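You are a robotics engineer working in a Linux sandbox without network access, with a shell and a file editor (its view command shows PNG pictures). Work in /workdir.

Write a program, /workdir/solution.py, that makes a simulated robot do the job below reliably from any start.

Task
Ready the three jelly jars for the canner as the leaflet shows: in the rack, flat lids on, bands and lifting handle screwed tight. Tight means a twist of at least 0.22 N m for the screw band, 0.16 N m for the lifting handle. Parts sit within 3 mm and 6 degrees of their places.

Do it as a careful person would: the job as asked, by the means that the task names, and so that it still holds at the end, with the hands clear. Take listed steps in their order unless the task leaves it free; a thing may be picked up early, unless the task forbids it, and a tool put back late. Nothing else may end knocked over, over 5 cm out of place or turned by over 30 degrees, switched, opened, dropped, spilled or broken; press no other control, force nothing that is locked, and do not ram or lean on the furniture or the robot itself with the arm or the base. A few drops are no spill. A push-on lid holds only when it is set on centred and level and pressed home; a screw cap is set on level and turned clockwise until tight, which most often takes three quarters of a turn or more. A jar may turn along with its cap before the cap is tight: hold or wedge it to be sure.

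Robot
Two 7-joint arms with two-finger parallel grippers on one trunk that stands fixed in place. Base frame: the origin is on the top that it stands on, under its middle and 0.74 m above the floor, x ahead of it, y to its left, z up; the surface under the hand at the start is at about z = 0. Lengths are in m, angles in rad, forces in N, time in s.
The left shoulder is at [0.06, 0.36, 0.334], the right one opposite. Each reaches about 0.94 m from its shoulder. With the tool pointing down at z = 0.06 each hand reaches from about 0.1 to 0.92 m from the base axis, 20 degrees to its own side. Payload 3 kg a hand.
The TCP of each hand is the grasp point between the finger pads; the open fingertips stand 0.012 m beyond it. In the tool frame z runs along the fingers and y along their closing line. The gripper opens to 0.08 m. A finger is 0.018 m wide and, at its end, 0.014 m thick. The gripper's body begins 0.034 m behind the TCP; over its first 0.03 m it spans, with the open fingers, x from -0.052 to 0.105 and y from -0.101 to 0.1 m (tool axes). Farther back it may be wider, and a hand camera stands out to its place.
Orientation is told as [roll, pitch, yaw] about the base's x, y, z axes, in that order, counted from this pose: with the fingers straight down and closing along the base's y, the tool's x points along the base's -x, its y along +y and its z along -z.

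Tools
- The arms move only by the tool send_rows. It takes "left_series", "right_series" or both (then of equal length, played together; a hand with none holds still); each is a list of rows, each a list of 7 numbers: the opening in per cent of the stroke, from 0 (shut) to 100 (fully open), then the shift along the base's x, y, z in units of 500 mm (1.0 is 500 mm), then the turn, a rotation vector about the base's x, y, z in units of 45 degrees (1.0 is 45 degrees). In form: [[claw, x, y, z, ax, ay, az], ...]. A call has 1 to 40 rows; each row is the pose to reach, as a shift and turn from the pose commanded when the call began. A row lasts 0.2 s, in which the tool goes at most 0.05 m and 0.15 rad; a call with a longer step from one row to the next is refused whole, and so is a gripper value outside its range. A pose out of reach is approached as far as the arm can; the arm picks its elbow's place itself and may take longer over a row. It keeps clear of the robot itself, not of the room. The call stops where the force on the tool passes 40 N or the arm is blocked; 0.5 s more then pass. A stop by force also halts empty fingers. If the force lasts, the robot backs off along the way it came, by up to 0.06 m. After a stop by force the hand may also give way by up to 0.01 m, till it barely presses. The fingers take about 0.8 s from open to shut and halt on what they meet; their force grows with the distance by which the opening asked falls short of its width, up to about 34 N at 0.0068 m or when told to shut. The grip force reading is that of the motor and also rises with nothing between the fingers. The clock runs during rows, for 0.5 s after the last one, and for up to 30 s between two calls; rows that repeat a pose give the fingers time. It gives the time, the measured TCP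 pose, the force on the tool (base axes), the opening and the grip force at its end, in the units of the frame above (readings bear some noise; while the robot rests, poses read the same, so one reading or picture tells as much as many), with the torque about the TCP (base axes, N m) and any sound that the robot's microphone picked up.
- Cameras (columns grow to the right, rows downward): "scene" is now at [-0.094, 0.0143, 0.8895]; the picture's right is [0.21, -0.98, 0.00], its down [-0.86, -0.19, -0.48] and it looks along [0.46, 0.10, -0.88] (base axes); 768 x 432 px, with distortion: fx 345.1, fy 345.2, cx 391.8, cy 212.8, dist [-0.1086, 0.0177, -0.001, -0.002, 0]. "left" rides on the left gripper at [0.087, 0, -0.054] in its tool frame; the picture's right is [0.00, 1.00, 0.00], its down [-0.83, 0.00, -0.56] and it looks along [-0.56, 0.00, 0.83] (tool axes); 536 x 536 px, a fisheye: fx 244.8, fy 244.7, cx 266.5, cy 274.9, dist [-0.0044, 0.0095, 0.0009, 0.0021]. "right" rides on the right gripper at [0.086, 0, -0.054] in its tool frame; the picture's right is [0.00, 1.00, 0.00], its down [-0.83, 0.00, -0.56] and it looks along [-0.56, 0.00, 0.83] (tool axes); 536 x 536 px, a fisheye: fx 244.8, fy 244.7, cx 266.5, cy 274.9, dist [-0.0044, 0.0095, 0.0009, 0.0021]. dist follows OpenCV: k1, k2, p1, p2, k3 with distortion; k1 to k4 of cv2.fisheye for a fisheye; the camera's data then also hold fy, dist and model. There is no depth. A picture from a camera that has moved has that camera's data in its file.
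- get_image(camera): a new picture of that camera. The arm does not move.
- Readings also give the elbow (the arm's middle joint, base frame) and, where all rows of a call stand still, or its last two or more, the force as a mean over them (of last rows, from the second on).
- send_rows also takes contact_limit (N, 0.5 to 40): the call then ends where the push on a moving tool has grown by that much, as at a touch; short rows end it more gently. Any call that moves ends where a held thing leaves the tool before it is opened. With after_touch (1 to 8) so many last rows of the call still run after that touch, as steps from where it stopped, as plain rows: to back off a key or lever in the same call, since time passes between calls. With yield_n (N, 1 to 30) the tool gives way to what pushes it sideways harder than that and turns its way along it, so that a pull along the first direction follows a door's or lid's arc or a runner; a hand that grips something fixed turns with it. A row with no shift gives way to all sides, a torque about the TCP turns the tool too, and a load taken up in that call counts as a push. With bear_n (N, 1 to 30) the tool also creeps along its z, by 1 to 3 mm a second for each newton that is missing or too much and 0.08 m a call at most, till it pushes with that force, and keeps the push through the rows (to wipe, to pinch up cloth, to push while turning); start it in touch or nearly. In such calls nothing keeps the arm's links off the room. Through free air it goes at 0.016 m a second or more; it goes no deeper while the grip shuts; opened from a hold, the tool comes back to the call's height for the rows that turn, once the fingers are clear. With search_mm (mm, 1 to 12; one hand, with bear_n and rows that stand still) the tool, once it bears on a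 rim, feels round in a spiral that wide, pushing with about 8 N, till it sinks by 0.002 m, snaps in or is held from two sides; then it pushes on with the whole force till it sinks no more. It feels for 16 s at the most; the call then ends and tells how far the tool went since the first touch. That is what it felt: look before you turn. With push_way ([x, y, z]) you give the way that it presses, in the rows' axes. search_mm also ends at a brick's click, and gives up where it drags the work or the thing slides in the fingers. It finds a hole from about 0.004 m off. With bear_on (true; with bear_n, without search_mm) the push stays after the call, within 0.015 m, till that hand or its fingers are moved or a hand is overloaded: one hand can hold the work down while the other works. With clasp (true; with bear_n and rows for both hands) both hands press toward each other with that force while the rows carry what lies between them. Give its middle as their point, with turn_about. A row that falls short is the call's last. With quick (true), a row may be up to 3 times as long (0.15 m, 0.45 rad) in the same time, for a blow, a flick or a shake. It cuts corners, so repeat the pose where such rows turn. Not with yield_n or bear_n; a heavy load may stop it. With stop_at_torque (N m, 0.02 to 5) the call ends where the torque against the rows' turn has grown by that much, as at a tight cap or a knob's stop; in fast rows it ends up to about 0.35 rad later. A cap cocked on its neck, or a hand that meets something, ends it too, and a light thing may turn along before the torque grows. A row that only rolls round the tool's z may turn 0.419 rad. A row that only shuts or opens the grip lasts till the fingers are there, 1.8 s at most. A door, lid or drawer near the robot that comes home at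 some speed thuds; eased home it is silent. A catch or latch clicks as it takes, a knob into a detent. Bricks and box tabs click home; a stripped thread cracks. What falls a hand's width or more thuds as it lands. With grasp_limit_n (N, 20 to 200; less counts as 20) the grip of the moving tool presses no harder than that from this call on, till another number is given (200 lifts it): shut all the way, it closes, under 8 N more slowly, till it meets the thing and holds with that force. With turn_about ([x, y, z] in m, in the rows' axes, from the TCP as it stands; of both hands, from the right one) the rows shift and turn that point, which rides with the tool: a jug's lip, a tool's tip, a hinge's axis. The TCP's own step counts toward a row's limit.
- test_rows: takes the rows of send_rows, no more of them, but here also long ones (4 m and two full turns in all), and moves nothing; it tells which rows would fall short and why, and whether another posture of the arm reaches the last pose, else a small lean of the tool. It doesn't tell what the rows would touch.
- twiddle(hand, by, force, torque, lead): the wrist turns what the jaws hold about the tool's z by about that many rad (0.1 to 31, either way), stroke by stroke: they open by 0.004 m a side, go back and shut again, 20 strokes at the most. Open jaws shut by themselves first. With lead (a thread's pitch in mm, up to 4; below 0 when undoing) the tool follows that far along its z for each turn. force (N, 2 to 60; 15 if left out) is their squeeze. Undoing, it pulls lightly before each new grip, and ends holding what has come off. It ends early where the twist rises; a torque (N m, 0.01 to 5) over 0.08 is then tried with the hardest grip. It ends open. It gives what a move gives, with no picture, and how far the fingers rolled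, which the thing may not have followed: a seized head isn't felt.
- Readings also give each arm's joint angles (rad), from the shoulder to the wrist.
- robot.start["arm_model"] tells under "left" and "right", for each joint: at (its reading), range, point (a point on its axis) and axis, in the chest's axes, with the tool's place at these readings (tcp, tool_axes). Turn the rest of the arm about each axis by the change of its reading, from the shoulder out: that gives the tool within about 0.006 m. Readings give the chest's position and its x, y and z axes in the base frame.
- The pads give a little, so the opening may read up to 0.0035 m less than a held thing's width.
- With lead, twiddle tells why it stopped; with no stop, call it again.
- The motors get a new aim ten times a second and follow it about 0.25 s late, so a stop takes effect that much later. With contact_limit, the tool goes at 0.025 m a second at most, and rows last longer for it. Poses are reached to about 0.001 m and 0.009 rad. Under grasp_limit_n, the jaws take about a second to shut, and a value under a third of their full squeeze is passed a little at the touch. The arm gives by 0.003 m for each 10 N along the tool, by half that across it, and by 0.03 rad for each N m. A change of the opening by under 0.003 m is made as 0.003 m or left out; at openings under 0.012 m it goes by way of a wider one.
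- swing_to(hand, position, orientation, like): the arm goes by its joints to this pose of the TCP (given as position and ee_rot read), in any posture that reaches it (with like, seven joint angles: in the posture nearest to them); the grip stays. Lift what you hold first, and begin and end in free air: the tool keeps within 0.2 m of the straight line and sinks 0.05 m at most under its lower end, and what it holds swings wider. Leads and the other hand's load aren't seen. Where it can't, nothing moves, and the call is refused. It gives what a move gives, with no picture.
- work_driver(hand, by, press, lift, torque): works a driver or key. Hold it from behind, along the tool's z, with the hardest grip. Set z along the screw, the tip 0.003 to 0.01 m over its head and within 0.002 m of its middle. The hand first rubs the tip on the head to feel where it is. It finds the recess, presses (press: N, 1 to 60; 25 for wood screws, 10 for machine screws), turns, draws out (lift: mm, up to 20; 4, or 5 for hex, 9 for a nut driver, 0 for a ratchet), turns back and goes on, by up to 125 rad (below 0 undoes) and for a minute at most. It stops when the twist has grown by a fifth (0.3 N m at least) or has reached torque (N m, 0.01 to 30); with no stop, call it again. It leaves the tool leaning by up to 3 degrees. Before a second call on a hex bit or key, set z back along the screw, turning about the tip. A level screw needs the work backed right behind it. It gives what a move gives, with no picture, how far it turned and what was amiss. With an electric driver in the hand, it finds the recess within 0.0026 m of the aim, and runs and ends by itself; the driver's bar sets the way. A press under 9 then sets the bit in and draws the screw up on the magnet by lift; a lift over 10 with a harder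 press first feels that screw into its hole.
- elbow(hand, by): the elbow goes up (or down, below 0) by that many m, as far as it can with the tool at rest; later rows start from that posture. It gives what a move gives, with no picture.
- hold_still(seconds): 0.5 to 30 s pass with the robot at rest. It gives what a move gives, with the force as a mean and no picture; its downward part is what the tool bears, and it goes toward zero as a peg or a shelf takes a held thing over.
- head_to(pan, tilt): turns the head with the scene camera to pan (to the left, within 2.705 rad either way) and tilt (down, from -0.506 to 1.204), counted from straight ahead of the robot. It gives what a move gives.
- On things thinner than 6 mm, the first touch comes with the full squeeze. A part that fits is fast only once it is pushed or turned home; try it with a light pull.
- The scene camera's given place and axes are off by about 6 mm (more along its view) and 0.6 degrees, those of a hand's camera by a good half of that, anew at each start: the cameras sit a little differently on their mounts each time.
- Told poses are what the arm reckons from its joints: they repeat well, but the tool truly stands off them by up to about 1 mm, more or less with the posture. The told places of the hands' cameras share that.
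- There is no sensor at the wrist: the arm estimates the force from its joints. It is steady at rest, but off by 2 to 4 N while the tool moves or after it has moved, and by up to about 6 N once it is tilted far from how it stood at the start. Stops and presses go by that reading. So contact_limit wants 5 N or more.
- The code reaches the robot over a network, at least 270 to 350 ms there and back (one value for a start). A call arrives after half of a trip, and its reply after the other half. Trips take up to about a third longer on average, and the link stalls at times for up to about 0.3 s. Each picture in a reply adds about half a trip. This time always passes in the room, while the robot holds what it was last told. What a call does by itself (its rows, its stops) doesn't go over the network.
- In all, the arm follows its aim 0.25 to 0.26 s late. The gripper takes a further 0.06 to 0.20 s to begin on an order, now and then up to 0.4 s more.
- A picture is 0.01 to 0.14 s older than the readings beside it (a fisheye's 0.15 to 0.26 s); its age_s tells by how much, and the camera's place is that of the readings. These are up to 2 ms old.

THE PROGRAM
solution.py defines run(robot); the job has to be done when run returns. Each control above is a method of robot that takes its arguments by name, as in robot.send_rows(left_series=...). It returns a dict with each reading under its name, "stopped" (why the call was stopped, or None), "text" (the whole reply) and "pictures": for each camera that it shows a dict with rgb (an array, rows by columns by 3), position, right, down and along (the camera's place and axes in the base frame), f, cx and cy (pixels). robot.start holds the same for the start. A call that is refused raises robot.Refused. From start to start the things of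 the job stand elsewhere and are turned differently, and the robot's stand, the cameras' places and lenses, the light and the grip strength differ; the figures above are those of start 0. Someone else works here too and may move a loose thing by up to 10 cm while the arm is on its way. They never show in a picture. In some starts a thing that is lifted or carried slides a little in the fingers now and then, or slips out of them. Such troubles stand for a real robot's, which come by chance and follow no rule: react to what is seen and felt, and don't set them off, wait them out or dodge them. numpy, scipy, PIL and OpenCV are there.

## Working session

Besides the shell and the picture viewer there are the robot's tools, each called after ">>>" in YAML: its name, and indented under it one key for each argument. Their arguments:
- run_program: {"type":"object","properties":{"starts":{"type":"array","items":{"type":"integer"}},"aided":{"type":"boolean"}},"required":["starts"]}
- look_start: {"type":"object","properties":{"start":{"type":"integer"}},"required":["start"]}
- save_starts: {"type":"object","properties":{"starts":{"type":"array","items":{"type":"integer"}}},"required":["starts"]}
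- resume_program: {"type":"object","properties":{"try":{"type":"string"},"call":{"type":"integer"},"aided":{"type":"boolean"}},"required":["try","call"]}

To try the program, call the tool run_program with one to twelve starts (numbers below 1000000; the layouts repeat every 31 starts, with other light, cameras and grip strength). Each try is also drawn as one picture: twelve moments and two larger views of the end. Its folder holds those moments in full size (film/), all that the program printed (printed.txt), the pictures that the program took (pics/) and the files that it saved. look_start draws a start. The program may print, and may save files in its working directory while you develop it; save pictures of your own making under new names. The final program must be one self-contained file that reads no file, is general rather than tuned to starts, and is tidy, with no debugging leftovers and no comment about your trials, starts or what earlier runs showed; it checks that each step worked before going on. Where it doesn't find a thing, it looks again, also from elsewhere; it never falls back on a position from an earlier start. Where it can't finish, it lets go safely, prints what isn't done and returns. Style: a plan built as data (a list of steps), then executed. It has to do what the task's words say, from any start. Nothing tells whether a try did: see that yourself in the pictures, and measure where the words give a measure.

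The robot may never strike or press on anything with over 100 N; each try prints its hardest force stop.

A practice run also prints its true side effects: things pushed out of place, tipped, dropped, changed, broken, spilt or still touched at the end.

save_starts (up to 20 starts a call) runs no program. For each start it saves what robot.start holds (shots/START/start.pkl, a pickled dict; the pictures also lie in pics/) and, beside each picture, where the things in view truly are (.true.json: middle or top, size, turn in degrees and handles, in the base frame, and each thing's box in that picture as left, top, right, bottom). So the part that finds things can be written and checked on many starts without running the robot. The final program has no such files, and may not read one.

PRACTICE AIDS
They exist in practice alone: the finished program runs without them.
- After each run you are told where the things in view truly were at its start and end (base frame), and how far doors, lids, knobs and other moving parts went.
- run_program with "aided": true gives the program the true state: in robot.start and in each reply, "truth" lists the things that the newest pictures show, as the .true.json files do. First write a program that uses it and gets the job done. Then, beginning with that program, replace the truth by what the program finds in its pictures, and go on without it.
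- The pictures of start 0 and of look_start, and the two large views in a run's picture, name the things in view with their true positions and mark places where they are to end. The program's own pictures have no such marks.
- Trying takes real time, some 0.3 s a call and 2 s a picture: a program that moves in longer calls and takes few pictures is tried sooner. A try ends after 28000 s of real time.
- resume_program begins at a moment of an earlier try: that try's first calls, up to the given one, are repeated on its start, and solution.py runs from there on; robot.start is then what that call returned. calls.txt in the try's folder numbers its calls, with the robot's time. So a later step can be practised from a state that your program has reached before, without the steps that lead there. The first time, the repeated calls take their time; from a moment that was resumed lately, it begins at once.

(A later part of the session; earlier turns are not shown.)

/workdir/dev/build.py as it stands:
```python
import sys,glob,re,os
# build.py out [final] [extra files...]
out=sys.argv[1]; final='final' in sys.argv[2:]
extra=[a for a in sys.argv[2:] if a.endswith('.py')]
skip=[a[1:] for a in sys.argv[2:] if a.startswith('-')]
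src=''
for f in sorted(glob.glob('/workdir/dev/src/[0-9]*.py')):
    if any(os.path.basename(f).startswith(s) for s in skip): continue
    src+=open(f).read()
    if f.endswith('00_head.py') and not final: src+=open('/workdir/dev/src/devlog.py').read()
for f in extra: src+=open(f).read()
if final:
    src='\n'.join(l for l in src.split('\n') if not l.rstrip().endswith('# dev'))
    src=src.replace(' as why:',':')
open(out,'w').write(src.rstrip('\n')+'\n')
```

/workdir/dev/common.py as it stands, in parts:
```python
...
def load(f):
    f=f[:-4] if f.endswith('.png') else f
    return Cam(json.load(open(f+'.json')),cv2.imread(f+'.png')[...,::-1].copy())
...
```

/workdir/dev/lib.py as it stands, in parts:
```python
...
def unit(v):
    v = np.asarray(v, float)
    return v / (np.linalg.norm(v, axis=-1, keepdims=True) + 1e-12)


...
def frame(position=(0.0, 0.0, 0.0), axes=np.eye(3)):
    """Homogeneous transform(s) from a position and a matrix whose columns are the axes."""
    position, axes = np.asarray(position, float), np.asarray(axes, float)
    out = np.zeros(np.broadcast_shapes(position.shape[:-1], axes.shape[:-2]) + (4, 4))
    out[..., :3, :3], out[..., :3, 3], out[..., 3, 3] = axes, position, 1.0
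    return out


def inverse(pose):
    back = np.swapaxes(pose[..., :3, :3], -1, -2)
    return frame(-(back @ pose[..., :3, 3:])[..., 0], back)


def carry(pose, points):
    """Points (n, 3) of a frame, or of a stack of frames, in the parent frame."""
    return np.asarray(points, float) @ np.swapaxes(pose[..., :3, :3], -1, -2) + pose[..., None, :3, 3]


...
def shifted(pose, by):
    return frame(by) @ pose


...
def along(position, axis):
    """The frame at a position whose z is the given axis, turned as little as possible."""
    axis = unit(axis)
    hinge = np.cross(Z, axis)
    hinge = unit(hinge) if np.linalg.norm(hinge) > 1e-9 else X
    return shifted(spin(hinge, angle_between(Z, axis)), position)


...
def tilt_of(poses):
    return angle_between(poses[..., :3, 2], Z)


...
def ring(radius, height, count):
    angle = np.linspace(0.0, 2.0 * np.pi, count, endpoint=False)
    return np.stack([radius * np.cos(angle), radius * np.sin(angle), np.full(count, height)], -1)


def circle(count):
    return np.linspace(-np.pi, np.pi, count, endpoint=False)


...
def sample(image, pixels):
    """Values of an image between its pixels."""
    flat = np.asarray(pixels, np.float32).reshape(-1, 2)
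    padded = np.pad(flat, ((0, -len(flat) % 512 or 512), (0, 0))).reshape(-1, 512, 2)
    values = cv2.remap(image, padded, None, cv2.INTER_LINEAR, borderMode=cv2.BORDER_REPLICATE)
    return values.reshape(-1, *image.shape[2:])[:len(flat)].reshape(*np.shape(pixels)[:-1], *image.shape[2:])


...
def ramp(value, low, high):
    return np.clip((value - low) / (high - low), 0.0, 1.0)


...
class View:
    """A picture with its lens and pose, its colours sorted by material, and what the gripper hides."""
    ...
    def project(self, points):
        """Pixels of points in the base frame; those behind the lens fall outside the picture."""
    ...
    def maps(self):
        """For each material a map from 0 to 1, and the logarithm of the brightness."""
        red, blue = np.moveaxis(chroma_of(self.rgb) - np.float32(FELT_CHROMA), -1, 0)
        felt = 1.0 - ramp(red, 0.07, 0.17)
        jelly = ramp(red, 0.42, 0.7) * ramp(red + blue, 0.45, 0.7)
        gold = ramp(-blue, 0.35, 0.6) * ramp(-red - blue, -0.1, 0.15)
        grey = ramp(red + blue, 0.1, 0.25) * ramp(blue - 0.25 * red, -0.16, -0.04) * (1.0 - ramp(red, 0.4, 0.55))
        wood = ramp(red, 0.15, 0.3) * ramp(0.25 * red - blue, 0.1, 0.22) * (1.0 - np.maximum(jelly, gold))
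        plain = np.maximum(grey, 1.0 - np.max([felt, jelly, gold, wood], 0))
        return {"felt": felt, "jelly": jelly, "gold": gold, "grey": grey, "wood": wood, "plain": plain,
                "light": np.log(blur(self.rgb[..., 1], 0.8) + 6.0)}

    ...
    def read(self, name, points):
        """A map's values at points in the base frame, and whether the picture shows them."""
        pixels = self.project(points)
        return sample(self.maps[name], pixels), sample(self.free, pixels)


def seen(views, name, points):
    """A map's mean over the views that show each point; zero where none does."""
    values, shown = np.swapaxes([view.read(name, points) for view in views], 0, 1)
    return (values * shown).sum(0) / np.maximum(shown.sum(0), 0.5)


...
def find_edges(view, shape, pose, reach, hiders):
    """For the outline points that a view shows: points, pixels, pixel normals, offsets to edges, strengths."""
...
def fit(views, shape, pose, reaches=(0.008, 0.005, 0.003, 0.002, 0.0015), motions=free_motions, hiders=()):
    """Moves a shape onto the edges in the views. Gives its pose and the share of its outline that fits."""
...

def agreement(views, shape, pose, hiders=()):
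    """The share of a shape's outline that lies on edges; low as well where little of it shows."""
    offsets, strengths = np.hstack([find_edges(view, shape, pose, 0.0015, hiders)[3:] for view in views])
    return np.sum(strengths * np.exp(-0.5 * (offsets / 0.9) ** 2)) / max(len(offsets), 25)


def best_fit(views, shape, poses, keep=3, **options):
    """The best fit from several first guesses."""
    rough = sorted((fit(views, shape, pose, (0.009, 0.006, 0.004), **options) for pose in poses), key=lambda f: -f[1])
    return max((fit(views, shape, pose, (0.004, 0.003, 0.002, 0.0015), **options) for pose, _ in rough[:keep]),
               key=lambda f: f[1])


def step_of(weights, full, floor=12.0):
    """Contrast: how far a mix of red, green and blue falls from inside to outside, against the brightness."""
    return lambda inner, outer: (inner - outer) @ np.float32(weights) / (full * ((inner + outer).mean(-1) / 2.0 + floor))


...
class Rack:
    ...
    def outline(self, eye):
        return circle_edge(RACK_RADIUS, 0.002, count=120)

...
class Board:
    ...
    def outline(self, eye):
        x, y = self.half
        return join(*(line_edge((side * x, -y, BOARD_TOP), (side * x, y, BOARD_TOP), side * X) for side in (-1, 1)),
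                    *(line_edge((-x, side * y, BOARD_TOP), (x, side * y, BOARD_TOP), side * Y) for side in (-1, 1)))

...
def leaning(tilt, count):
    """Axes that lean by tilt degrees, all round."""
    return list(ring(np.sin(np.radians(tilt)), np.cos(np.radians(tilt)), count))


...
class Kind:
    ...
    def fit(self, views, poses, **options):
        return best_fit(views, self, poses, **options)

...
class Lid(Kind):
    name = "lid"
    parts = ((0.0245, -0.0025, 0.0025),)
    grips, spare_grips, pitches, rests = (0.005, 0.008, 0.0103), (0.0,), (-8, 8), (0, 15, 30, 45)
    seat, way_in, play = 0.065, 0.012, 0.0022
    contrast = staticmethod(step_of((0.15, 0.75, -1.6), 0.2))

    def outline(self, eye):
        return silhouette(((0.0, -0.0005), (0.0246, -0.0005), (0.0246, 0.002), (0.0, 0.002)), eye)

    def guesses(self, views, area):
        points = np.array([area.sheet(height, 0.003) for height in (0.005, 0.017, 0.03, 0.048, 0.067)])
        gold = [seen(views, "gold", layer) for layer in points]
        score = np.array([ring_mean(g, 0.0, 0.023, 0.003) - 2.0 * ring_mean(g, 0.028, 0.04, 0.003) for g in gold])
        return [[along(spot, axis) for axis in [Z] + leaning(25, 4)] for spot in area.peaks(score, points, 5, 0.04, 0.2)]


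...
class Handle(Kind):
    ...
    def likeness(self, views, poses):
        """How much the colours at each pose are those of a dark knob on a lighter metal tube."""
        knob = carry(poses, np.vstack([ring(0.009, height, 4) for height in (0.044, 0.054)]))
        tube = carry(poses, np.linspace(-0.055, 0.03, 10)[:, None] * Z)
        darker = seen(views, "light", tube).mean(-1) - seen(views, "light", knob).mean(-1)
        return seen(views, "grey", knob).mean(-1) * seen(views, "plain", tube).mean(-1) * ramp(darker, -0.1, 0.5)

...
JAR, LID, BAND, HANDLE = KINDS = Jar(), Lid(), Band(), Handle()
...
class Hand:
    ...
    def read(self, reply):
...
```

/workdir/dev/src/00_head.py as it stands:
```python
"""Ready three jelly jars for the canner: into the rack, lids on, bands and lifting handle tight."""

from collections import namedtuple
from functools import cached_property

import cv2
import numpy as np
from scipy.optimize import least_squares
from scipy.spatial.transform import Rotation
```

```bash
cd /workdir; sed -n 490,700p runs/019_start6/log.txt | grep -v "option\|found\|handle 0\|jar ways\|^route" | cut -c1-330 | head -95
```

```text
  #151 r 290.6 [0.2653, -0.0077, 0.0343] [0.002, -0.07, -2.094] F [-0.1, -0.1, 0.9] Tz 0.0 w 0.0695 q7 -3.21 
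  #152 r 292.2 [0.2653, -0.0077, 0.0343] [0.002, -0.07, -2.094] F [-0.2, 0.1, 0.7] Tz 0.01 w 0.0474 q7 -3.21 
  #153 r 293.8 [0.2649, -0.0082, 0.0978] [0.002, -0.07, -2.096] F [-0.4, 0.3, 0.1] Tz 0.06 w 0.0474 q7 -3.159 
  #154 r 296.7 [0.3244, 0.1471, 0.1295] [-0.002, -0.071, 2.881] F [-1.6, -1.3, 1.6] Tz -0.07 w 0.0474 q7 -1.885 
  #155 picture right
     grip lid was (-0.3 0.0 4.8 p-4.0 r0.0) now (0.6 -0.5 2.4 p-6.2 r0.2) 0.92
       ERR lid by touch [-0.2 -0.2  0.3] tilt 0.1 true 0 [0.324, 0.147, 0.125] -167.0
       ERR lid by sight [ 0.6 -0.7 -2.1] tilt 2.2 true 0 [0.324, 0.147, 0.125] -167.0
     stack 2 jar [-0.9254  0.1069] 0.7917
       ERR jar [-1.  1.  0.] tilt 0.0 true 0 [0.324, 0.146, 0.034] -99.0
  #156 r 299.0 [0.3224, 0.1463, 0.0793] [0.007, -0.108, 2.875] F [0.7, -0.5, 0.7] Tz 0.07 w 0.0474 q7 -1.925 
  #157 r 300.2 [0.3224, 0.1463, 0.0793] [0.007, -0.108, 2.884] F [0.6, -0.8, 1.0] Tz -0.05 w 0.0474 q7 -1.93 
       ERR lid over its place [0.8 0.7 1.9] tilt 0.2 true 2 [0.322, 0.146, 0.075] -167.0
  #158 r 302.9 [0.3233, 0.147, 0.0771] [0.009, -0.108, 2.884] F [-1.1, -2.8, 8.1] Tz -0.08 w 0.0474 q7 -1.929 
     high 0.0097
  #159 r 308.6 [0.3197, 0.1452, 0.0718] [-0.008, -0.11, 2.876] F [0.0, -0.9, 3.5] Tz -0.07 w 0.0474 q7 -1.927 ['the right tool went since the first touch: [-0.0033, -0.0019, -0.0055]', 'stopped in row 9 (right hand): it sank and bears again, or is held from two sides; the commanded pose is now the measured one']
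     high after search 0.0044
  #160 r 310.2 [0.3196, 0.1455, 0.1318] [-0.01, -0.11, 2.876] F [0.4, 0.0, 0.0] Tz -0.15 w 0.0474 q7 -1.908 
  #161 r 311.5 [0.3226, 0.1466, 0.1274] [0.0, -0.106, 3.138] F [-0.9, -0.8, 1.5] Tz 0.06 w 0.0474 q7 -2.124 
  #162 picture right
     grip lid was (0.6 -0.5 2.4 p-6.2 r0.2) now (-0.6 0.0 3.3 p-5.7 r-1.0) 0.97
       ERR lid by touch [ 0.6 -1.1 -3. ] tilt 0.3 true 2 [0.322, 0.146, 0.122] -152.0
       ERR lid by sight [-0.6 -0.6 -2.2] tilt 1.1 true 2 [0.322, 0.146, 0.122] -152.0
     stack 2 jar [-0.6 -2.5] 0.7775
       ERR jar [-0.7  0.6  0. ] tilt 0.0 true 0 [0.323, 0.144, 0.034] -92.0
  #163 r 313.9 [0.324, 0.1443, 0.0803] [-0.011, -0.105, 3.138] F [0.0, 0.5, 1.2] Tz 0.02 w 0.0474 q7 -2.135 
  #164 r 315.1 [0.3225, 0.1446, 0.0799] [-0.016, -0.099, -3.136] F [0.2, 0.3, 1.2] Tz -0.02 w 0.0474 q7 -2.136 
       ERR lid over its place [-0.4  0.6  1.7] tilt 0.1 true 2 [0.322, 0.144, 0.075] -152.0
  #165 r 317.7 [0.3232, 0.1455, 0.0778] [-0.012, -0.098, -3.136] F [-0.8, -1.3, 7.3] Tz 0.06 w 0.0474 q7 -2.131 
     high 0.0096
  #166 r 332.8 [0.3278, 0.1434, 0.0719] [-0.047, -0.091, -3.126] F [-0.8, -0.6, 1.7] Tz 0.01 w 0.0474 q7 -2.152 ['the right tool went since the first touch: [0.0044, -0.0021, -0.0059]', 'stopped in row 9 (right hand): it sank and bears again, or is held from two sides; the commanded pose is now the measured one']
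     high after search 0.0037
  #167 r 334.4 [0.3274, 0.1439, 0.1319] [-0.048, -0.093, -3.126] F [0.5, 0.0, -0.1] Tz -0.01 w 0.0474 q7 -2.149 
  #168 r 336.0 [0.3228, 0.1453, 0.1276] [-0.016, -0.103, -2.62] F [-0.3, -0.5, 0.8] Tz -0.01 w 0.0474 q7 -2.571 
  #169 picture right
     grip lid was (-0.6 0.0 3.3 p-5.7 r-1.0) now (-2.0 -0.3 3.7 p-6.8 r-0.4) 0.95
       ERR lid by touch [-1.1 -0.4 -1.3] tilt 0.2 true 2 [0.323, 0.145, 0.123] -122.0
       ERR lid by sight [-2.4 -0.7 -0.9] tilt 1.0 true 2 [0.323, 0.145, 0.123] -122.0
     stack 2 jar [-0.  -1.4] 0.529
       ERR jar [-0.7  0.1  0. ] tilt 0.0 true 0 [0.323, 0.143, 0.034] -75.0
  #170 r 338.3 [0.3245, 0.1441, 0.0809] [-0.005, -0.115, -2.621] F [-0.4, -0.3, 1.0] Tz -0.06 w 0.0474 q7 -2.557 
  #171 r 339.5 [0.3245, 0.1442, 0.081] [-0.015, -0.115, -2.619] F [-1.0, -1.0, 0.1] Tz 0.0 w 0.0474 q7 -2.566 
       ERR lid over its place [-1.7  0.3  1.6] tilt 0.5 true 1 [0.324, 0.143, 0.076] -122.0
  #172 r 342.1 [0.325, 0.1439, 0.0708] [-0.011, -0.113, -2.62] F [-0.5, 0.4, 7.9] Tz 0.09 w 0.0474 q7 -2.559 
     high 0.0024
  #173 r 344.0 [0.3249, 0.1438, 0.0708] [-0.011, -0.113, -2.62] F [-0.2, 0.6, 1.3] Tz 0.04 w 0.0614 q7 -2.557 
  #174 r 345.4 [0.3292, 0.1451, 0.1081] [-0.011, -0.113, -2.622] F [-0.2, 0.3, 0.1] Tz 0.06 w 0.0614 q7 -2.566 
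  #175 r 346.6 [0.3285, 0.1454, 0.1283] [-0.011, -0.113, -2.62] F [-0.5, -1.0, 0.6] Tz -0.08 w 0.0614 q7 -2.569 
  #176 picture right
     placed? lid off [ 1.5 -1.6] moved [ 1.  -1.5] score 0.40 free 0.70 dz 2.4 tilt 6.5
       ERR lid [ 0.8 -0.5  0. ] tilt 0.0 true 0 [0.323, 0.142, 0.065] -122.0
TROUBLE the lid does not sit in its place
  #177 r 348.5 [0.3327, 0.1469, 0.1675] [-0.011, -0.113, -2.62] F [-0.2, -0.4, 0.6] Tz -0.04 w 0.0614 q7 -2.58 
  #178 r 349.7 [0.3329, 0.1474, 0.1777] [-0.011, -0.113, -2.62] F [0.6, -0.1, 0.8] Tz -0.06 w 0.0614 q7 -2.581 
  #179 r 351.7 [0.5531, -0.2149, 0.3144] [0.007, 0.044, 2.617] F [-0.1, -0.7, 0.8] Tz -0.08 w 0.0614 q7 -2.302 
  #180 r 353.8 [0.44, -0.5604, 0.3399] [-0.002, -0.004, 1.571] F [0.2, 0.2, 0.3] Tz -0.03 w 0.0614 q7 -2.014 
  #181 l 358.3 [0.3716, 0.196, 0.2065] [0.003, 0.522, 0.267] F [-2.6, -1.4, 1.7] Tz -0.02 w 0.0674 q7 0.44 
  #182 picture left
  #183 l 361.1 [0.3555, 0.1688, 0.2062] [-0.004, 0.524, -1.344] F [-1.1, -2.1, -0.2] Tz -0.17 w 0.0674 q7 -0.496 
  #184 picture left
  #185 l 365.2 [0.4306, 0.2161, 0.1901] [-0.003, -0.002, -2.838] F [-1.4, -1.0, 0.0] Tz -0.07 w 0.0674 q7 -2.487 
  #186 picture left
     rack rim [-0.6 -2.5] 0.551
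     rack turn -6.0 1.9
       ERR rack [ 1.7 -0.9 -0. ] tilt 0.0 true 0 [0.348, 0.189, 0.013] -90.0
     stack 0 lid [-0.1  4.8] 0.732
       ERR lid [ 1.   0.7 -1. ] tilt 0.0 true 3 [0.399, 0.185, 0.066] -76.0
     stack 1 lid [-7.4 -2.6] 0.7736
       ERR lid [0.  0.4 0. ] tilt 0.0 true 0 [0.323, 0.233, 0.065] -31.0
     stack 2 jar [-0.4 -6. ] 0.563
       ERR jar [-6.5 -4.2  0. ] tilt 0.0 true 0 [0.323, 0.142, 0.034] -75.0
       ERR lid [-0.1  1.1  0.6] tilt 15.6 true 0 [0.323, 0.142, 0.065] -122.0
STEP flat lid onto jar 3
PLAN lid [0.3229 0.1431 0.0656] tilt 16 2
  #187 l 371.0 [0.3596, 0.5602, 0.3401] [0.002, -0.003, -1.569] F [0.1, -3.3, 2.0] Tz -0.06 w 0.0674 q7 -2.121 
  #188 r 372.4 [0.44, -0.5603, 0.3399] [0.0, -0.002, 1.572] F [-0.1, -0.4, -0.1] Tz -0.06 w 0.0692 q7 -2.014 
  #189 r 374.8 [0.5548, -0.2011, 0.3014] [0.056, 0.124, 2.407] F [0.0, 0.3, 0.9] Tz 0.01 w 0.0692 q7 -1.96 
  #190 r 377.2 [0.3103, 0.1593, 0.1376] [0.232, 0.136, -2.99] F [0.1, -0.1, 1.1] Tz 0.02 w 0.0692 q7 -1.878 
  #191 picture right
     near lid [0.5875 0.0054] 0.56
       ERR lid [-0.1  1.3  1. ] tilt 13.6 true 0 [0.323, 0.142, 0.065] -122.0
  #192 r 378.9 [0.3155, 0.1555, 0.1246] [0.223, 0.099, -2.994] F [0.1, 0.1, 1.1] Tz 0.07 w 0.0692 q7 -1.918 
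  #193 r 382.3 [0.3217, 0.1436, 0.0707] [0.218, 0.096, -2.999] F [-0.7, 0.8, 0.4] Tz 0.16 w 0.0692 q7 -1.894 
  #194 r 385.1 [0.3217, 0.1469, 0.0763] [0.211, 0.097, -2.995] F [-1.7, 3.1, 9.2] Tz 0.2 w 0.0064 q7 -1.901 
  #195 r 387.1 [0.3217, 0.1471, 0.0767] [0.212, 0.1, -2.993] F [-0.3, 0.5, -0.2] Tz 0.05 w 0.0202 q7 -1.899 
TROUBLE the fingers did not close on the lid
  #196 r 388.8 [0.3171, 0.1516, 0.1097] [0.216, 0.091, -3.002] F [-0.4, 0.8, 0.6] Tz 0.08 w 0.0202 q7 -1.908 
  #197 r 390.0 [0.3169, 0.1514, 0.1195] [0.216, 0.091, -3.002] F [-0.3, 0.6, -0.3] Tz 0.01 w 0.0202 q7 -1.913 
  #198 r 391.9 [0.5255, -0.0686, 0.258] [0.148, 0.131, 2.697] F [-0.4, 0.1, 0.5] Tz -0.03 w 0.0202 q7 -1.948 
  #199 r 394.5 [0.4395, -0.5601, 0.3403] [-0.002, 0.002, 1.571] F [0.2, -1.1, 1.7] Tz 0.13 w 0.0202 q7 -2.011 
  #200 l 399.1 [0.3432, 0.1508, 0.2058] [0.0, 0.522, 0.399] F [-0.6, -1.9, -1.5] Tz 0.01 w 0.0674 q7 0.553 
  #201 picture left
  #202 l 401.8 [0.3304, 0.122, 0.2064] [-0.002, 0.524, -1.205] F [-1.3, 0.2, -1.8] Tz -0.11 w 0.0674 q7 -0.267 
  #203 picture left
  #204 l 406.1 [0.4042, 0.1637, 0.1901] [-0.002, -0.005, -2.903] F [-2.0, -1.1, -0.7] Tz -0.05 w 0.0674 q7 -2.354 
```

```bash
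cd /workdir; sed -n 700,960p runs/019_start6/log.txt | grep -v "option\|found\|handle 0\|jar ways\|^route" | cut -c1-300 | grep -v "picture" | awk 'NR<45 || NR>85' | head -110
```

```text
       ERR handle [-0.6  1.2  0.8] tilt 86.6 true 85 [0.499, 0.515, 0.012] 93.0
       ERR jar [ 0.  2. -3.] tilt 0.0 true 0 [0.329, 0.125, 0.034] -67.0
       ERR lid [ 0.8  2.3 -1. ] tilt 2.9 true 0 [0.327, 0.143, 0.067] -123.0
       ERR band [ 0.3  0.4 -0.5] tilt 0.0 true 0 [0.35, -0.097, 0.02] -92.0
       ERR band [ 0.7 -0.  -1.3] tilt 14.5 true 15 [0.481, -0.139, 0.015] 148.0
       ERR band [-0.7  0.9 -1. ] tilt 19.0 true 19 [0.24, -0.14, 0.016] 56.0
PLAN jar [0.329 0.127 0.031] tilt 0 2
  #219 r 446.8 [0.4084, -0.0814, 0.2976] [0.0, 0.264, 2.722] F [-0.6, -0.3, 0.6] Tz 0.19 w 0.0743 q7 -1.763 
  #220 r 449.9 [0.329, 0.1271, 0.1131] [-0.004, 0.0, 1.309] F [-0.5, -0.2, 0.0] Tz 0.13 w 0.0743 q7 -0.234 
     near jar [0.3005 0.2702] 0.48
       ERR jar [ 0.3  2.3 -3. ] tilt 0.0 true 0 [0.329, 0.125, 0.034] -67.0
  #222 r 451.6 [0.3289, 0.1271, 0.0982] [0.003, -0.004, 1.311] F [-0.3, -0.8, 1.1] Tz 0.09 w 0.0743 q7 -0.246 
  #223 r 455.0 [0.3295, 0.1273, 0.0429] [-0.002, 0.002, 1.311] F [-0.6, 0.5, 0.8] Tz 0.1 w 0.0743 q7 -0.229 
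  #224 r 457.1 [0.3295, 0.1274, 0.043] [-0.004, 0.002, 1.311] F [-0.8, 0.5, 0.8] Tz 0.08 w 0.0529 q7 -0.227 
  #225 r 459.0 [0.3293, 0.127, 0.1274] [-0.004, 0.003, 1.311] F [-0.8, -0.3, -1.7] Tz 0.07 w 0.0529 q7 -0.241 
  #226 r 460.7 [0.3326, 0.1228, 0.1279] [-0.001, 0.0, 1.826] F [-0.7, 1.2, -0.9] Tz 0.08 w 0.0529 q7 -0.731 
     grip jar was (0.1 0.0 11.9 p0.1 r0.0) now (1.5 -0.6 8.9 p-0.9 r0.0) 0.70
       ERR jar by touch [-3.   0.6  3. ] tilt 0.1 true 0 [0.334, 0.12, 0.119] -37.0
       ERR jar by sight [-1.6  0.1 -0. ] tilt 1.0 true 0 [0.334, 0.12, 0.119] -37.0
     rack rim [-1.4  0.8] 0.7706
     rack turn -6.0 1.7
     holes [6] [-0.2  0.5  2. ] rms 0.3211
       ERR rack [-1.1  0.7 -0. ] tilt 0.0 true 0 [0.349, 0.173, 0.013] -82.0
  #228 r 463.0 [0.327, 0.1268, 0.073] [-0.002, -0.018, 1.836] F [0.5, 0.4, -0.7] Tz 0.09 w 0.0529 q7 -0.726 
  #229 r 464.2 [0.3269, 0.1264, 0.0726] [0.004, -0.016, 1.822] F [0.3, -0.4, -0.9] Tz 0.07 w 0.0529 q7 -0.716 
       ERR jar over its place [-0.3  1.2 -0.3] tilt 0.2 true 1 [0.328, 0.124, 0.064] -37.0
  #230 r 468.0 [0.327, 0.1266, 0.0503] [0.004, -0.016, 1.822] F [0.5, 0.0, 0.2] Tz 0.08 w 0.0529 q7 -0.709 
     high 0.0074
  #231 r 485.7 [0.3248, 0.1266, 0.0428] [-0.005, -0.012, 1.822] F [3.2, -0.6, 9.3] Tz -0.05 w 0.0529 q7 -0.672 ['the right tool went since the first touch: [-0.0029, -0.0008, -0.0003]']
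     high after search -0.0001
  #232 r 487.6 [0.3248, 0.1263, 0.0429] [-0.005, -0.012, 1.822] F [0.6, 0.9, 0.3] Tz -0.08 w 0.0667 q7 -0.672 
  #233 r 489.2 [0.3224, 0.1257, 0.0788] [0.002, -0.009, 1.822] F [-0.3, -0.2, 0.9] Tz -0.02 w 0.0667 q7 -0.682 
  #234 r 490.4 [0.3221, 0.1251, 0.0993] [0.002, -0.009, 1.822] F [0.2, 0.4, 0.1] Tz 0.01 w 0.0667 q7 -0.689 
     placed? jar off [-2.  -0.3] moved [ 0.1349 -0.2255] score 0.63 free 0.74 dz 2.3 tilt 0.7
       ERR jar [-0.1  1.2  0. ] tilt 0.0 true 0 [0.326, 0.124, 0.034] -37.0
STEP flat lid onto jar 3
PLAN lid [0.3278 0.1453 0.066 ] tilt 3 2
  #236 r 493.0 [0.322, 0.1252, 0.099] [0.004, -0.009, 1.822] F [0.1, 0.3, 0.0] Tz 0.01 w 0.0697 q7 -0.689 
  #237 r 494.7 [0.3261, 0.1416, 0.1407] [-0.015, -0.047, 1.396] F [-0.3, 0.2, 1.2] Tz -0.04 w 0.0697 q7 -0.25 
     near lid [-2.4 -1.7] 0.15
TROUBLE the lid is not where it was seen
  #239 r 496.8 [0.3252, 0.1403, 0.1814] [-0.015, -0.047, 1.398] F [-0.3, 0.9, 0.7] Tz 0.1 w 0.0697 q7 -0.269 
  #240 r 498.0 [0.325, 0.1406, 0.1909] [-0.015, -0.047, 1.398] F [-0.1, -0.5, 1.1] Tz -0.04 w 0.0697 q7 -0.272 
  #241 r 501.0 [0.5442, -0.2129, 0.2754] [-0.029, -0.011, 0.698] F [-0.8, -0.4, 0.3] Tz 0.07 w 0.0697 q7 -0.382 
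       ERR lid by touch [-1.3  0.3 -1. ] tilt 0.1 true 2 [0.326, 0.123, 0.124] -122.0
       ERR lid by sight [-0.6  0.4 -1.6] tilt 1.9 true 2 [0.326, 0.123, 0.124] -122.0
     stack 2 jar [1.8 0.2] 0.762
       ERR jar [-0.7  0.7  0. ] tilt 0.0 true 0 [0.328, 0.124, 0.034] -35.0
  #266 r 559.1 [0.326, 0.124, 0.0829] [-0.197, 0.056, 1.561] F [-1.0, 0.4, 0.7] Tz 0.19 w 0.0467 q7 -0.164 
  #267 r 560.3 [0.3259, 0.1243, 0.0834] [-0.192, 0.047, 1.56] F [-1.1, 0.6, 1.3] Tz 0.14 w 0.0467 q7 -0.173 
       ERR lid over its place [-0.1  0.8  1.4] tilt 0.3 true 1 [0.327, 0.124, 0.076] -122.0
  #268 r 563.0 [0.3262, 0.1259, 0.082] [-0.187, 0.045, 1.562] F [-0.3, -1.3, 8.7] Tz 0.11 w 0.0467 q7 -0.178 
     high 0.011
  #269 r 580.0 [0.3279, 0.1236, 0.082] [-0.192, 0.044, 1.566] F [-0.5, 1.1, 6.5] Tz 0.12 w 0.0467 q7 -0.166 ['the right tool went since the first touch: [0.0014, -0.0023, 0.0003]']
     high after search 0.011
  #270 r 581.5 [0.3273, 0.1218, 0.1392] [-0.197, 0.051, 1.548] F [-0.7, -0.6, 0.0] Tz 0.0 w 0.0467 q7 -0.187 
  #271 r 584.8 [0.3275, 0.1234, 0.1308] [-0.196, 0.056, 2.868] F [-1.0, 0.4, 1.0] Tz -0.04 w 0.0467 q7 -1.737 
     grip lid was (-0.8 0.2 6.1 p3.0 r-11.2) now (-1.6 0.0 6.6 p2.8 r-11.0) 0.96
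       ERR lid by touch [-0.7 -0.5 -0.7] tilt 0.2 true 1 [0.328, 0.124, 0.124] -47.0
       ERR lid by sight [-1.5 -0.6 -0.2] tilt 0.5 true 1 [0.328, 0.124, 0.124] -47.0
     stack 2 jar [-0.1 -1.9] 0.7473
       ERR jar [-0.9 -0.2  0. ] tilt 0.0 true 0 [0.328, 0.123, 0.034] -31.0
  #273 r 587.1 [0.3276, 0.121, 0.0837] [-0.192, 0.042, 2.866] F [-0.2, -0.1, 0.8] Tz 0.17 w 0.0467 q7 -1.726 
  #274 r 588.3 [0.3282, 0.122, 0.0839] [-0.188, 0.049, 2.875] F [-0.7, -0.9, 0.3] Tz -0.02 w 0.0467 q7 -1.724 
       ERR lid over its place [-0.7  0.5  1.3] tilt 0.3 true 1 [0.328, 0.123, 0.076] -47.0
  #275 r 590.9 [0.3286, 0.1224, 0.0821] [-0.187, 0.049, 2.875] F [-0.1, -1.8, 8.5] Tz 0.18 w 0.0467 q7 -1.723 
     high 0.0105
  #276 r 600.3 [0.3235, 0.1224, 0.0752] [-0.211, 0.061, 2.873] F [-0.1, 0.5, 0.5] Tz 0.15 w 0.0467 q7 -1.679 ['the right tool went since the first touch: [-0.005, 0.0002, -0.0069]', 'stopped in row 9 (right hand): it sank and bears again, or is held from two sides; the commanded pose is now the meas
     high after search 0.0036
  #277 r 601.9 [0.323, 0.1221, 0.1346] [-0.211, 0.061, 2.873] F [-1.4, 0.4, 0.9] Tz 0.08 w 0.0467 q7 -1.71 
TROUBLE the lid does not go down into its place
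  #278 r 603.3 [0.3237, 0.1227, 0.145] [-0.211, 0.061, 2.873] F [-1.4, -1.6, 0.2] Tz -0.01 w 0.0467 q7 -1.717 
TROUBLE the right arm has no way to put the lid down
  #279 r 604.5 [0.3236, 0.1227, 0.1545] [-0.211, 0.061, 2.873] F [-1.4, 0.7, 0.5] Tz 0.04 w 0.0467 q7 -1.724 
TROUBLE the right arm has no way to put the lid down
  #280 r 605.7 [0.3235, 0.1226, 0.1647] [-0.211, 0.061, 2.873] F [-1.3, -1.0, 0.3] Tz -0.02 w 0.0467 q7 -1.733 
TROUBLE the right arm has no way to put the lid down
  #281 r 607.0 [0.3234, 0.1225, 0.1749] [-0.211, 0.061, 2.873] F [-1.9, 0.8, -0.1] Tz -0.09 w 0.0467 q7 -1.74 
TROUBLE the right arm has no way to put the lid down
  #282 r 608.2 [0.3232, 0.1225, 0.1849] [-0.211, 0.061, 2.873] F [-0.2, -0.3, 0.3] Tz 0.05 w 0.0467 q7 -1.747 
TROUBLE the right arm has no way to put the lid down
  #283 r 609.4 [0.323, 0.1224, 0.1953] [-0.211, 0.061, 2.873] F [-0.8, 0.7, -0.2] Tz -0.05 w 0.0467 q7 -1.754 
```

```bash
cd /workdir; cat > dev/rv.py <<'EOF'
"""views of a run"""
import sys,glob,pickle,os; sys.path.insert(0,'/workdir/dev')
import numpy as np, cv2
from PIL import Image
def metas(run):
    d='/workdir/runs/'+run; M=[]
    with open(d+'/views.pkl','rb') as f:
        while True:
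            try: M.append(pickle.load(f))
            except EOFError: break
    P=[p for p in sorted(glob.glob(d+'/pics/*.png'),key=lambda p:int(os.path.basename(p).split('_')[0])) if 'scene' not in p and not os.path.basename(p).startswith('000')]
    assert len(P)==len(M),(len(P),len(M))
    for m,p in zip(M,P): m['file']=p
    return {m['n']:m for m in M}
def view(L,m,mount=None,felt=None):
    pic=dict(m['pic'],rgb=np.array(Image.open(m['file']).convert('RGB')))
    return L.View(pic,m['tool']@(m['mount'] if mount is None else mount),m['tool'],m['width'],m['felt'] if felt is None else felt)
def crop(L,v,p,half=0.06,size=360,marks=(),gamma=0.8):
    c=v.project(np.array([p]))[0]; r=half*v.focal[0]/np.linalg.norm(np.array(p)-v.eye); s=size/(2*r)
    A=np.float32([[s,0,size/2-s*c[0]],[0,s,size/2-s*c[1]]])
    im=cv2.warpAffine(np.clip(v.rgb,0,255),A,(size,size),flags=cv2.INTER_CUBIC); im=(255*np.clip(im/255,0,1)**gamma).astype(np.uint8)
    for (kind,pose),col in zip(marks,[(255,0,0),(0,255,255),(255,0,255)]):
        pts=L.carry(pose,kind.outline(L.carry(L.inverse(pose),[v.eye])[0])[0])
        for u in v.project(pts)@A[:,:2].T+A[:,2]: cv2.circle(im,(int(round(u[0])),int(round(u[1]))),1,col,-1)
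    return im
def save(ims,cols,out='/workdir/dev/a.png'):
    ims=list(ims)+[np.zeros_like(ims[0])]*(-len(ims)%cols)
    Image.fromarray(np.vstack([np.hstack(ims[i:i+cols]) for i in range(0,len(ims),cols)])).save(out)
def true(m,name,p=None):
    T=[t for t in m['truth'] if t['name'].endswith(name)]
    return T if p is None else min(T,key=lambda t:np.linalg.norm(np.array(t['centre'])-p))
EOF
python3 dev/build.py dev/lib.py; cat > /tmp/a.py <<'EOF'
import sys; sys.path.insert(0,'/workdir/dev')
from rv import *; import lib as L
M=metas('019_start6'); ims=[]
for n in (176,182,184,186,191,136):
    v=view(L,M[n]); p=(0.323,0.142,0.065) if n!=136 else (0.325,0.235,0.065)
    ims.append(crop(L,v,p,0.045,300,[(L.LID,L.frame(p))]))
M=metas('019_start0')
for n in (15,17,19):
    v=view(L,M[n]); p=(0.497,0.271,0.072)
    ims.append(crop(L,v,p,0.09,300,[(L.HANDLE,L.frame(p))]))
save(ims,3)
EOF
python3 /tmp/a.py
```

```text
(no output)
```

View /workdir/dev/a.png

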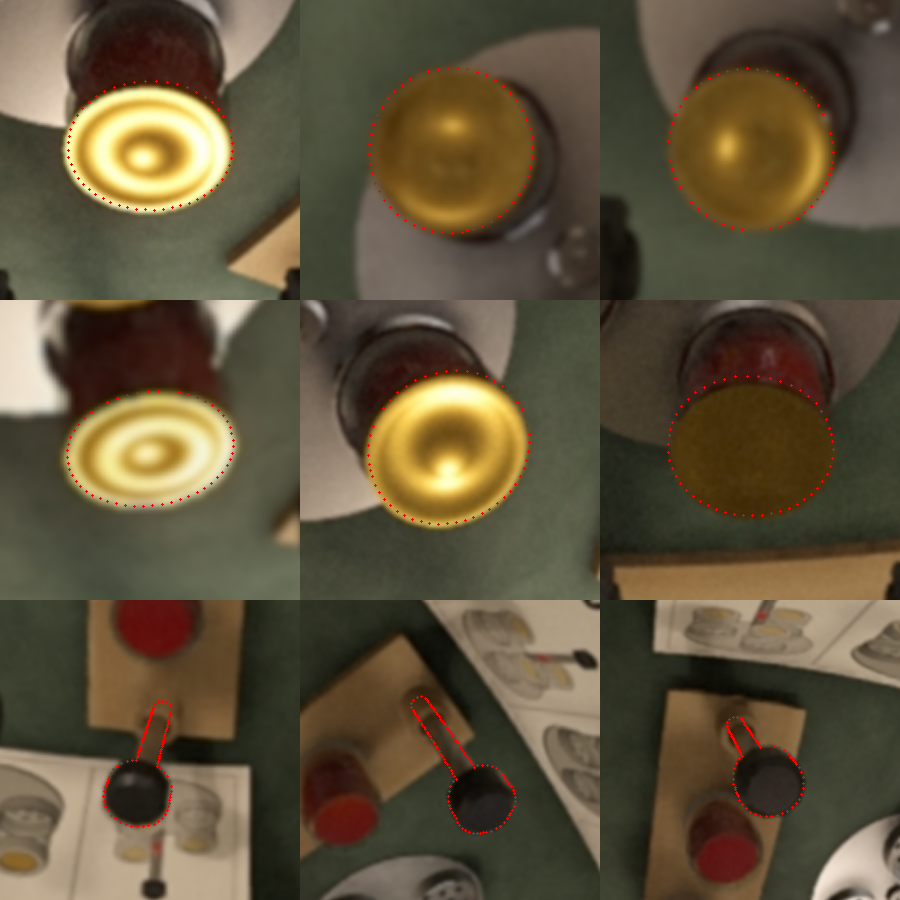

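```bash
cd /workdir; python3 - <<'EOF'
import re
def sub(f,a,b,c=1):
    p='dev/src/'+f; s=open(p).read(); assert a in s,(f,a); open(p,'w').write(s.replace(a,b,c))
open('/tmp/ed.py','w').write('''def sub(f,a,b,c=1):
    p='/workdir/dev/src/'+f; s=open(p).read(); assert a in s,(f,a); open(p,'w').write(s.replace(a,b,c))
def between(f,a,b,new):
    p='/workdir/dev/src/'+f; s=open(p).read(); i=s.index(a); j=s.index(b,i+1) if b else len(s); open(p,'w').write(s[:i]+new+s[j:])
''')
EOF
cat > /tmp/e1.py <<'EOF'
from ed import *
between('32_fit.py','def agreement','def best_fit','''def agreement(views, shape, pose, hiders=()):
    """The share of a shape's outline that lies on edges, which glare may swell; low where little of it shows."""
    total, count = 0.0, 0
    for view in views:
        offsets, strengths = find_edges(view, shape, pose, 0.0015, hiders)[3:]
        total += max(strengths @ np.exp(-0.5 * ((offsets - swell) / 0.9) ** 2) for swell in (0.0, 0.5, 1.0))
        count += len(offsets)
    return total / max(count, 25)


''')
sub('32_fit.py','''def step_of(''','''def slide_onto(views, shape, pose, hiders=()):
    """Fits a shape that can only have slid sideways, from farther off if it doesn't fit well nearby."""
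    near = fit(views, shape, pose, (0.005, 0.003, 0.002, 0.0015), sliding, hiders)
    if near[1] > 0.7:
        return near
    wide = best_fit(views, shape, shifted(pose, ring(0.007, 0.0, 6)), motions=sliding, hiders=hiders)
    return wide if wide[1] > near[1] + 0.08 else near


def step_of(''')
sub('36_things.py','''    contrast = staticmethod(step_of((0.15, 0.75, -1.6), 0.2))
''','''
    @staticmethod
    def contrast(inner, outer):
        """Gold against anything else, or glare against something darker."""
        glare = ramp(inner[..., 1], 140.0, 210.0) * (inner - outer)[..., 1] / 50.0
        return np.maximum(step_of((0.15, 0.75, -1.6), 0.2)(inner, outer), glare)
''')
sub('36_things.py','(0.005, 0.008, 0.0103), (0.0,), (-8, 8)','(0.0103,), (0.005, 0.0), (-8, 8)')
sub('30_camera.py','''        gold = ramp(-blue, 0.35, 0.6) * ramp(-red - blue, -0.1, 0.15)
''','''        gold = np.maximum(ramp(-blue, 0.35, 0.6) * ramp(-red - blue, -0.1, 0.15),
                          ramp(self.rgb[..., 1], 190.0, 220.0) * ramp(-red - blue, -0.15, 0.0))
''')
EOF
cd /tmp && python3 e1.py && cd /workdir && python3 dev/build.py dev/lib.py; cat > /tmp/a.py <<'EOF'
import sys; sys.path.insert(0,'/workdir/dev')
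from rv import *; import lib as L
M=metas('019_start6'); ims=[]
for n in (176,182,184,186,191,136):
    v=view(L,M[n]); p=(0.323,0.142,0.065) if n!=136 else (0.325,0.235,0.065)
    a,s=L.slide_onto([v],L.LID,L.frame(p)); b,s2=L.fit([v],L.LID,a,(0.004,0.003,0.002,0.0015))
    print(n,(a[:3,3]-p)*1000,round(s,2),(b[:3,3]-p)*1000,np.degrees(L.tilt_of(b)).round(1),round(s2,2),'gold',L.seen([v],'gold',np.array(p)+np.vstack([L.ring(r,0.002,12) for r in (0.005,0.012,0.02)])).mean().round(2))
V=[view(L,M[n]) for n in (182,184,186)]; p=np.array((0.323,0.142,0.065))
b,s=L.LID.fit(V,[L.along(p,a) for a in [L.Z]+L.leaning(25,4)]); print((b[:3,3]-p)*1000,np.degrees(L.tilt_of(b)),s)
v=V[2]; q=v.project(p[None])[0].astype(int); print(v.rgb[q[1],q[0]-36:q[0]+4:2].astype(int).T)
EOF
python3 /tmp/a.py
```

```text
176 [-1.8005  0.2242  0.    ] 0.79 [-2.143   0.0396  0.1168] 2.1 0.98 gold 0.91
182 [-0.0941  0.8344  0.    ] 0.84 [-0.0376  1.1326  0.3671] 3.7 0.83 gold 1.0
184 [0.0333 0.2564 0.    ] 0.82 [0.199  0.9721 1.3676] 5.4 0.87 gold 1.0
186 [2.9591 1.0213 0.    ] 0.72 [3.3941 1.0755 0.547 ] 3.0 0.74 gold 0.54
191 [-0.1888  0.5927  0.    ] 0.64 [1.0953 2.3002 5.6933] 1.3 0.91 gold 0.95
136 [-0.5711  1.5792  0.    ] 0.94 [-0.5803  1.2583  0.492 ] 1.0 0.95 gold 1.0
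[-0.0622  0.5447 -1.1452] 9.386688524521661 0.8165443184699802
[[ 42  42  45  45  45  45  48  85 185 188 144 174 222 242 239 216 208 231 240 230]
 [ 41  41  43  44  42  42  42  73 164 154 102 131 193 230 225 187 174 205 219 200]
 [ 28  29  31  31  30  30  27  35  89  68  22  43  97 144 142  93  75 118 140 108]]
```

```bash
cd /workdir; cat > /tmp/a.py <<'EOF'
import sys; sys.path.insert(0,'/workdir/dev')
from rv import *; import lib as L
M=metas('019_start6'); ims=[]
for n,p in ((176,(0.3215,0.142,0.065)),(186,(0.326,0.143,0.065)),(191,(0.323,0.1426,0.065)),(136,(0.3245,0.2365,0.065))):
    v=view(L,M[n]); pose=L.frame(p)
    pts,nr=L.LID.outline(v.eye-np.array(p)); pts=pts+p; px=v.project(pts); ac=L.unit(v.project(pts+1e-4*nr)-px)
    off=np.arange(-6,6.1,1.0)
    print(n)
    for k in range(0,len(pts),len(pts)//4+1):
        line=L.sample(v.rgb,px[k]+off[:,None]*ac[k]); print('  G',line[:,1].astype(int),'B',line[:,2].astype(int))
EOF
python3 /tmp/a.py
```

```text
176
  G [150 183 216 241 252 249 217 150  83  50  45  44  43] B [ 45  71 103 133 152 156 133  84  39  24  28  31  31]
  G [136 168 204 233 249 245 209 137  71  49  47  48  48] B [ 37  60  93 125 148 153 129  77  33  26  31  33  33]
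  G [237 250 249 227 176 107  50  23  16  16  15  14  14] B [131 152 156 138  96  47  14   4   6   8   8   8   9]
  G [253 254 254 251 238 199 143  97  78  76  76  77  77] B [187 207 213 198 166 119  74  47  45  51  53  55  56]
186
  G [109 102 119 151 174 168 130  82  52  43  42  43  43] B [28 23 37 65 89 91 69 41 26 26 29 30 31]
  G [125 107 109 131 164 183 169 126  76  49  43  43  44] B [39 26 28 46 75 95 92 66 37 25 27 30 31]
  G [152 179 170 117  56  23  17  17  17  15  14  14  14] B [56 81 81 50 16  4  8 11 11 10  9  9  9]
  G [211 204 209 221 225 209 166 115  80  68  68  69  69] B [129 119 131 156 173 162 121  75  49  44  47  49  49]
191
  G [ 97 106 116 123 128 124 108  91  92 108 124 130 129] B [ 22  26  30  35  40  42  40  41  58  84 103 109 109]
  G [ 82  87  95 106 120 133 144 149 146 137 119 107  87] B [ 19  21  23  27  35  49  69  91 106 110  99  89  71]
  G [204 171 138 101  59  27  16  14  15  17  19  19  18] B [89 65 47 31 14  4  3  6  8 10 13 14 14]
  G [161 166 160 148 127  98  74  62  60  59  59  61  62] B [50 52 51 49 46 39 35 37 41 42 43 44 46]
136
  G [35 36 36 35 33 33 34 37 38 39 40 40 39] B [ 5  5  6  6  6  8 13 20 24 26 26 26 26]
  G [37 37 36 36 35 34 32 28 26 27 27 27 28] B [ 6  6  6  7  8 10 13 14 14 17 17 17 18]
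  G [31 30 30 28 23 20 20 20 16 13 14 15 18] B [ 5  5  7  7  5  6 11 13 12 11 10 11 15]
  G [30 30 31 32 33 34 36 38 39 39 39 39 39] B [ 3  3  4  6  6  9 13 18 22 24 24 24 23]
```

```bash
cd /workdir; sed -i 's/ramp(inner\[..., 1\], 140.0, 210.0)/ramp(inner[..., 1], 200.0, 245.0)/' dev/src/36_things.py; python3 dev/build.py dev/lib.py; cat > /tmp/a.py <<'EOF'
import sys; sys.path.insert(0,'/workdir/dev')
from rv import *; import lib as L
M=metas('019_start6'); ims=[]
for n in (176,182,184,186,191,136):
    v=view(L,M[n]); p=(0.323,0.142,0.065) if n!=136 else (0.325,0.235,0.065)
    a,s=L.slide_onto([v],L.LID,L.frame(p)); b,s2=L.fit([v],L.LID,a,(0.004,0.003,0.002,0.0015))
    print(n,(a[:3,3]-p)*1000,round(s,2),(b[:3,3]-p)*1000,np.degrees(L.tilt_of(b)).round(1),round(s2,2),'gold',L.seen([v],'gold',np.array(p)+np.vstack([L.ring(r,0.002,12) for r in (0.005,0.012,0.02)])).mean().round(2))
V=[view(L,M[n]) for n in (182,184,186)]; p=np.array((0.323,0.142,0.065))
b,s=L.LID.fit(V,[L.along(p,a) for a in [L.Z]+L.leaning(25,4)]); print((b[:3,3]-p)*1000,np.degrees(L.tilt_of(b)),s)
b,s=L.slide_onto(V,L.LID,L.frame(p)); print((b[:3,3]-p)*1000,np.degrees(L.tilt_of(b)),s)
EOF
python3 /tmp/a.py
```

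```text
176 [-0.7391  0.7049  0.    ] 0.8 [1.4744 1.6423 1.6729] 4.6 0.77 gold 0.91
182 [-0.0941  0.8344  0.    ] 0.84 [-0.0376  1.1326  0.3671] 3.7 0.83 gold 1.0
184 [0.0333 0.2564 0.    ] 0.82 [0.199  0.9721 1.3676] 5.4 0.87 gold 1.0
186 [3.1272 1.114  0.    ] 0.63 [3.6603 1.6474 0.5855] 1.8 0.66 gold 0.54
191 [-0.1888  0.5927  0.    ] 0.64 [1.0953 2.3002 5.6933] 1.3 0.91 gold 0.95
136 [-0.5711  1.5792  0.    ] 0.94 [-0.5803  1.2583  0.492 ] 1.0 0.95 gold 1.0
[-0.0757  0.3673 -2.0896] 6.170512832714785 0.7593235511863733
[0.0667 0.7694 0.    ] 0.00011459665254114654 0.6698691946937053
```

```bash
cd /workdir; cat > /tmp/a.py <<'EOF'
import sys; sys.path.insert(0,'/workdir/dev')
from rv import *; import lib as L
M=metas('019_start0'); V=[view(L,M[n]) for n in (15,17,19)]
P=L.frame((0.497,0.271,0.072))
knob=L.carry(P,np.vstack([L.ring(0.009,h,4) for h in (0.044,0.054)])); tube=L.carry(P,np.linspace(-0.055,0.03,10)[:,None]*L.Z)
for k in ('felt','grey','wood','plain','light'):
    print(k,[v.read(k,knob)[0].mean().round(2) for v in V],[v.read(k,tube)[0].mean().round(2) for v in V])
p,s=L.best_fit(V,L.HANDLE,[P]); print(p[:3,3],np.degrees(L.tilt_of(p)),s,L.HANDLE.likeness(V,p))
EOF
python3 /tmp/a.py; grep "handle" runs/019_start6/log.txt | head -40 | cut -c1-120
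```

```text
felt [np.float32(0.0), np.float32(0.04), np.float32(0.0)] [np.float32(0.0), np.float32(0.0), np.float32(0.0)]
grey [np.float32(1.0), np.float32(1.0), np.float32(0.99)] [np.float32(0.14), np.float32(0.31), np.float32(0.31)]
wood [np.float32(0.0), np.float32(0.0), np.float32(0.0)] [np.float32(0.79), np.float32(0.51), np.float32(0.5)]
plain [np.float32(1.0), np.float32(1.0), np.float32(1.0)] [np.float32(0.21), np.float32(0.49), np.float32(0.5)]
light [np.float32(3.2), np.float32(3.02), np.float32(3.29)] [np.float32(3.7), np.float32(3.49), np.float32(3.38)]
[0.4966 0.272  0.0711] 1.9229015391481492 0.6308483092235593 0.24179418
     handle 0.3858 0.8857
     handle 0.3857 0.7002
     handle 0.6588 0.9973
     handle 0.3985 0.8645
     handle 0.3436 0.6232
     handle 0.3582 0.6039
     handle 0.3622 0.7214
     handle 0.4216 0.5361
   found handle [0.4974 0.5154 0.0157] tilt 83 0.66 apart 1.000
       ERR handle [-1.6  0.4  3.7] tilt 83.0 true 85 [0.499, 0.515, 0.012] 93.0
   found handle [0.349  0.1666 0.0107] tilt 81 0.42 apart 0.379
   found handle [0.3722 0.1492 0.0214] tilt 92 0.40 apart 0.387
   found handle [0.3726 0.1499 0.0161] tilt 74 0.39 apart 0.386
   found handle [0.308  0.1872 0.027 ] tilt 72 0.39 apart 0.379
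   found handle [0.3626 0.2405 0.0256] tilt 80 0.36 apart 0.306
   found handle [0.425  0.1796 0.0258] tilt 74 0.36 apart 0.344
   found handle [0.365  0.2267 0.0246] tilt 84 0.34 apart 0.318
     handle 0.4455 0.9394
     handle 0.5391 0.2612
     handle 0.4462 0.2185
     handle 0.4293 0.7119
     handle 0.4265 0.6318
     handle 0.4913 0.8435
     handle 0.3457 0.7991
   found handle [0.3261 0.2017 0.0158] tilt 74 0.49 apart 0.357
   found handle [0.333  0.2068 0.0094] tilt 83 0.45 apart 0.350
   found handle [0.3136 0.1836 0.0102] tilt 88 0.43 apart 0.379
   found handle [0.3652 0.1475 0.0136] tilt 76 0.43 apart 0.391
   found handle [ 0.0605 -0.0198  0.0779] tilt 2 0.35 apart 0.694
   found handle [ 0.2238 -0.0968  0.0087] tilt 81 0.28 apart 0.671
   found handle [0.3638 0.2367 0.0172] tilt 78 0.19 apart 0.309
     handle 0.3152 0.3194
     handle 0.274 0.6284
     handle 0.2981 0.7341
     handle 0.2802 0.389
     handle 0.3649 0.021
     handle 0.2483 0.4077
     handle 0.3088 0.4377
   found handle [0.3246 0.1979 0.0231] tilt 88 0.30 apart 0.362
   found handle [0.3399 0.207  0.0251] tilt 80 0.27 apart 0.346
```

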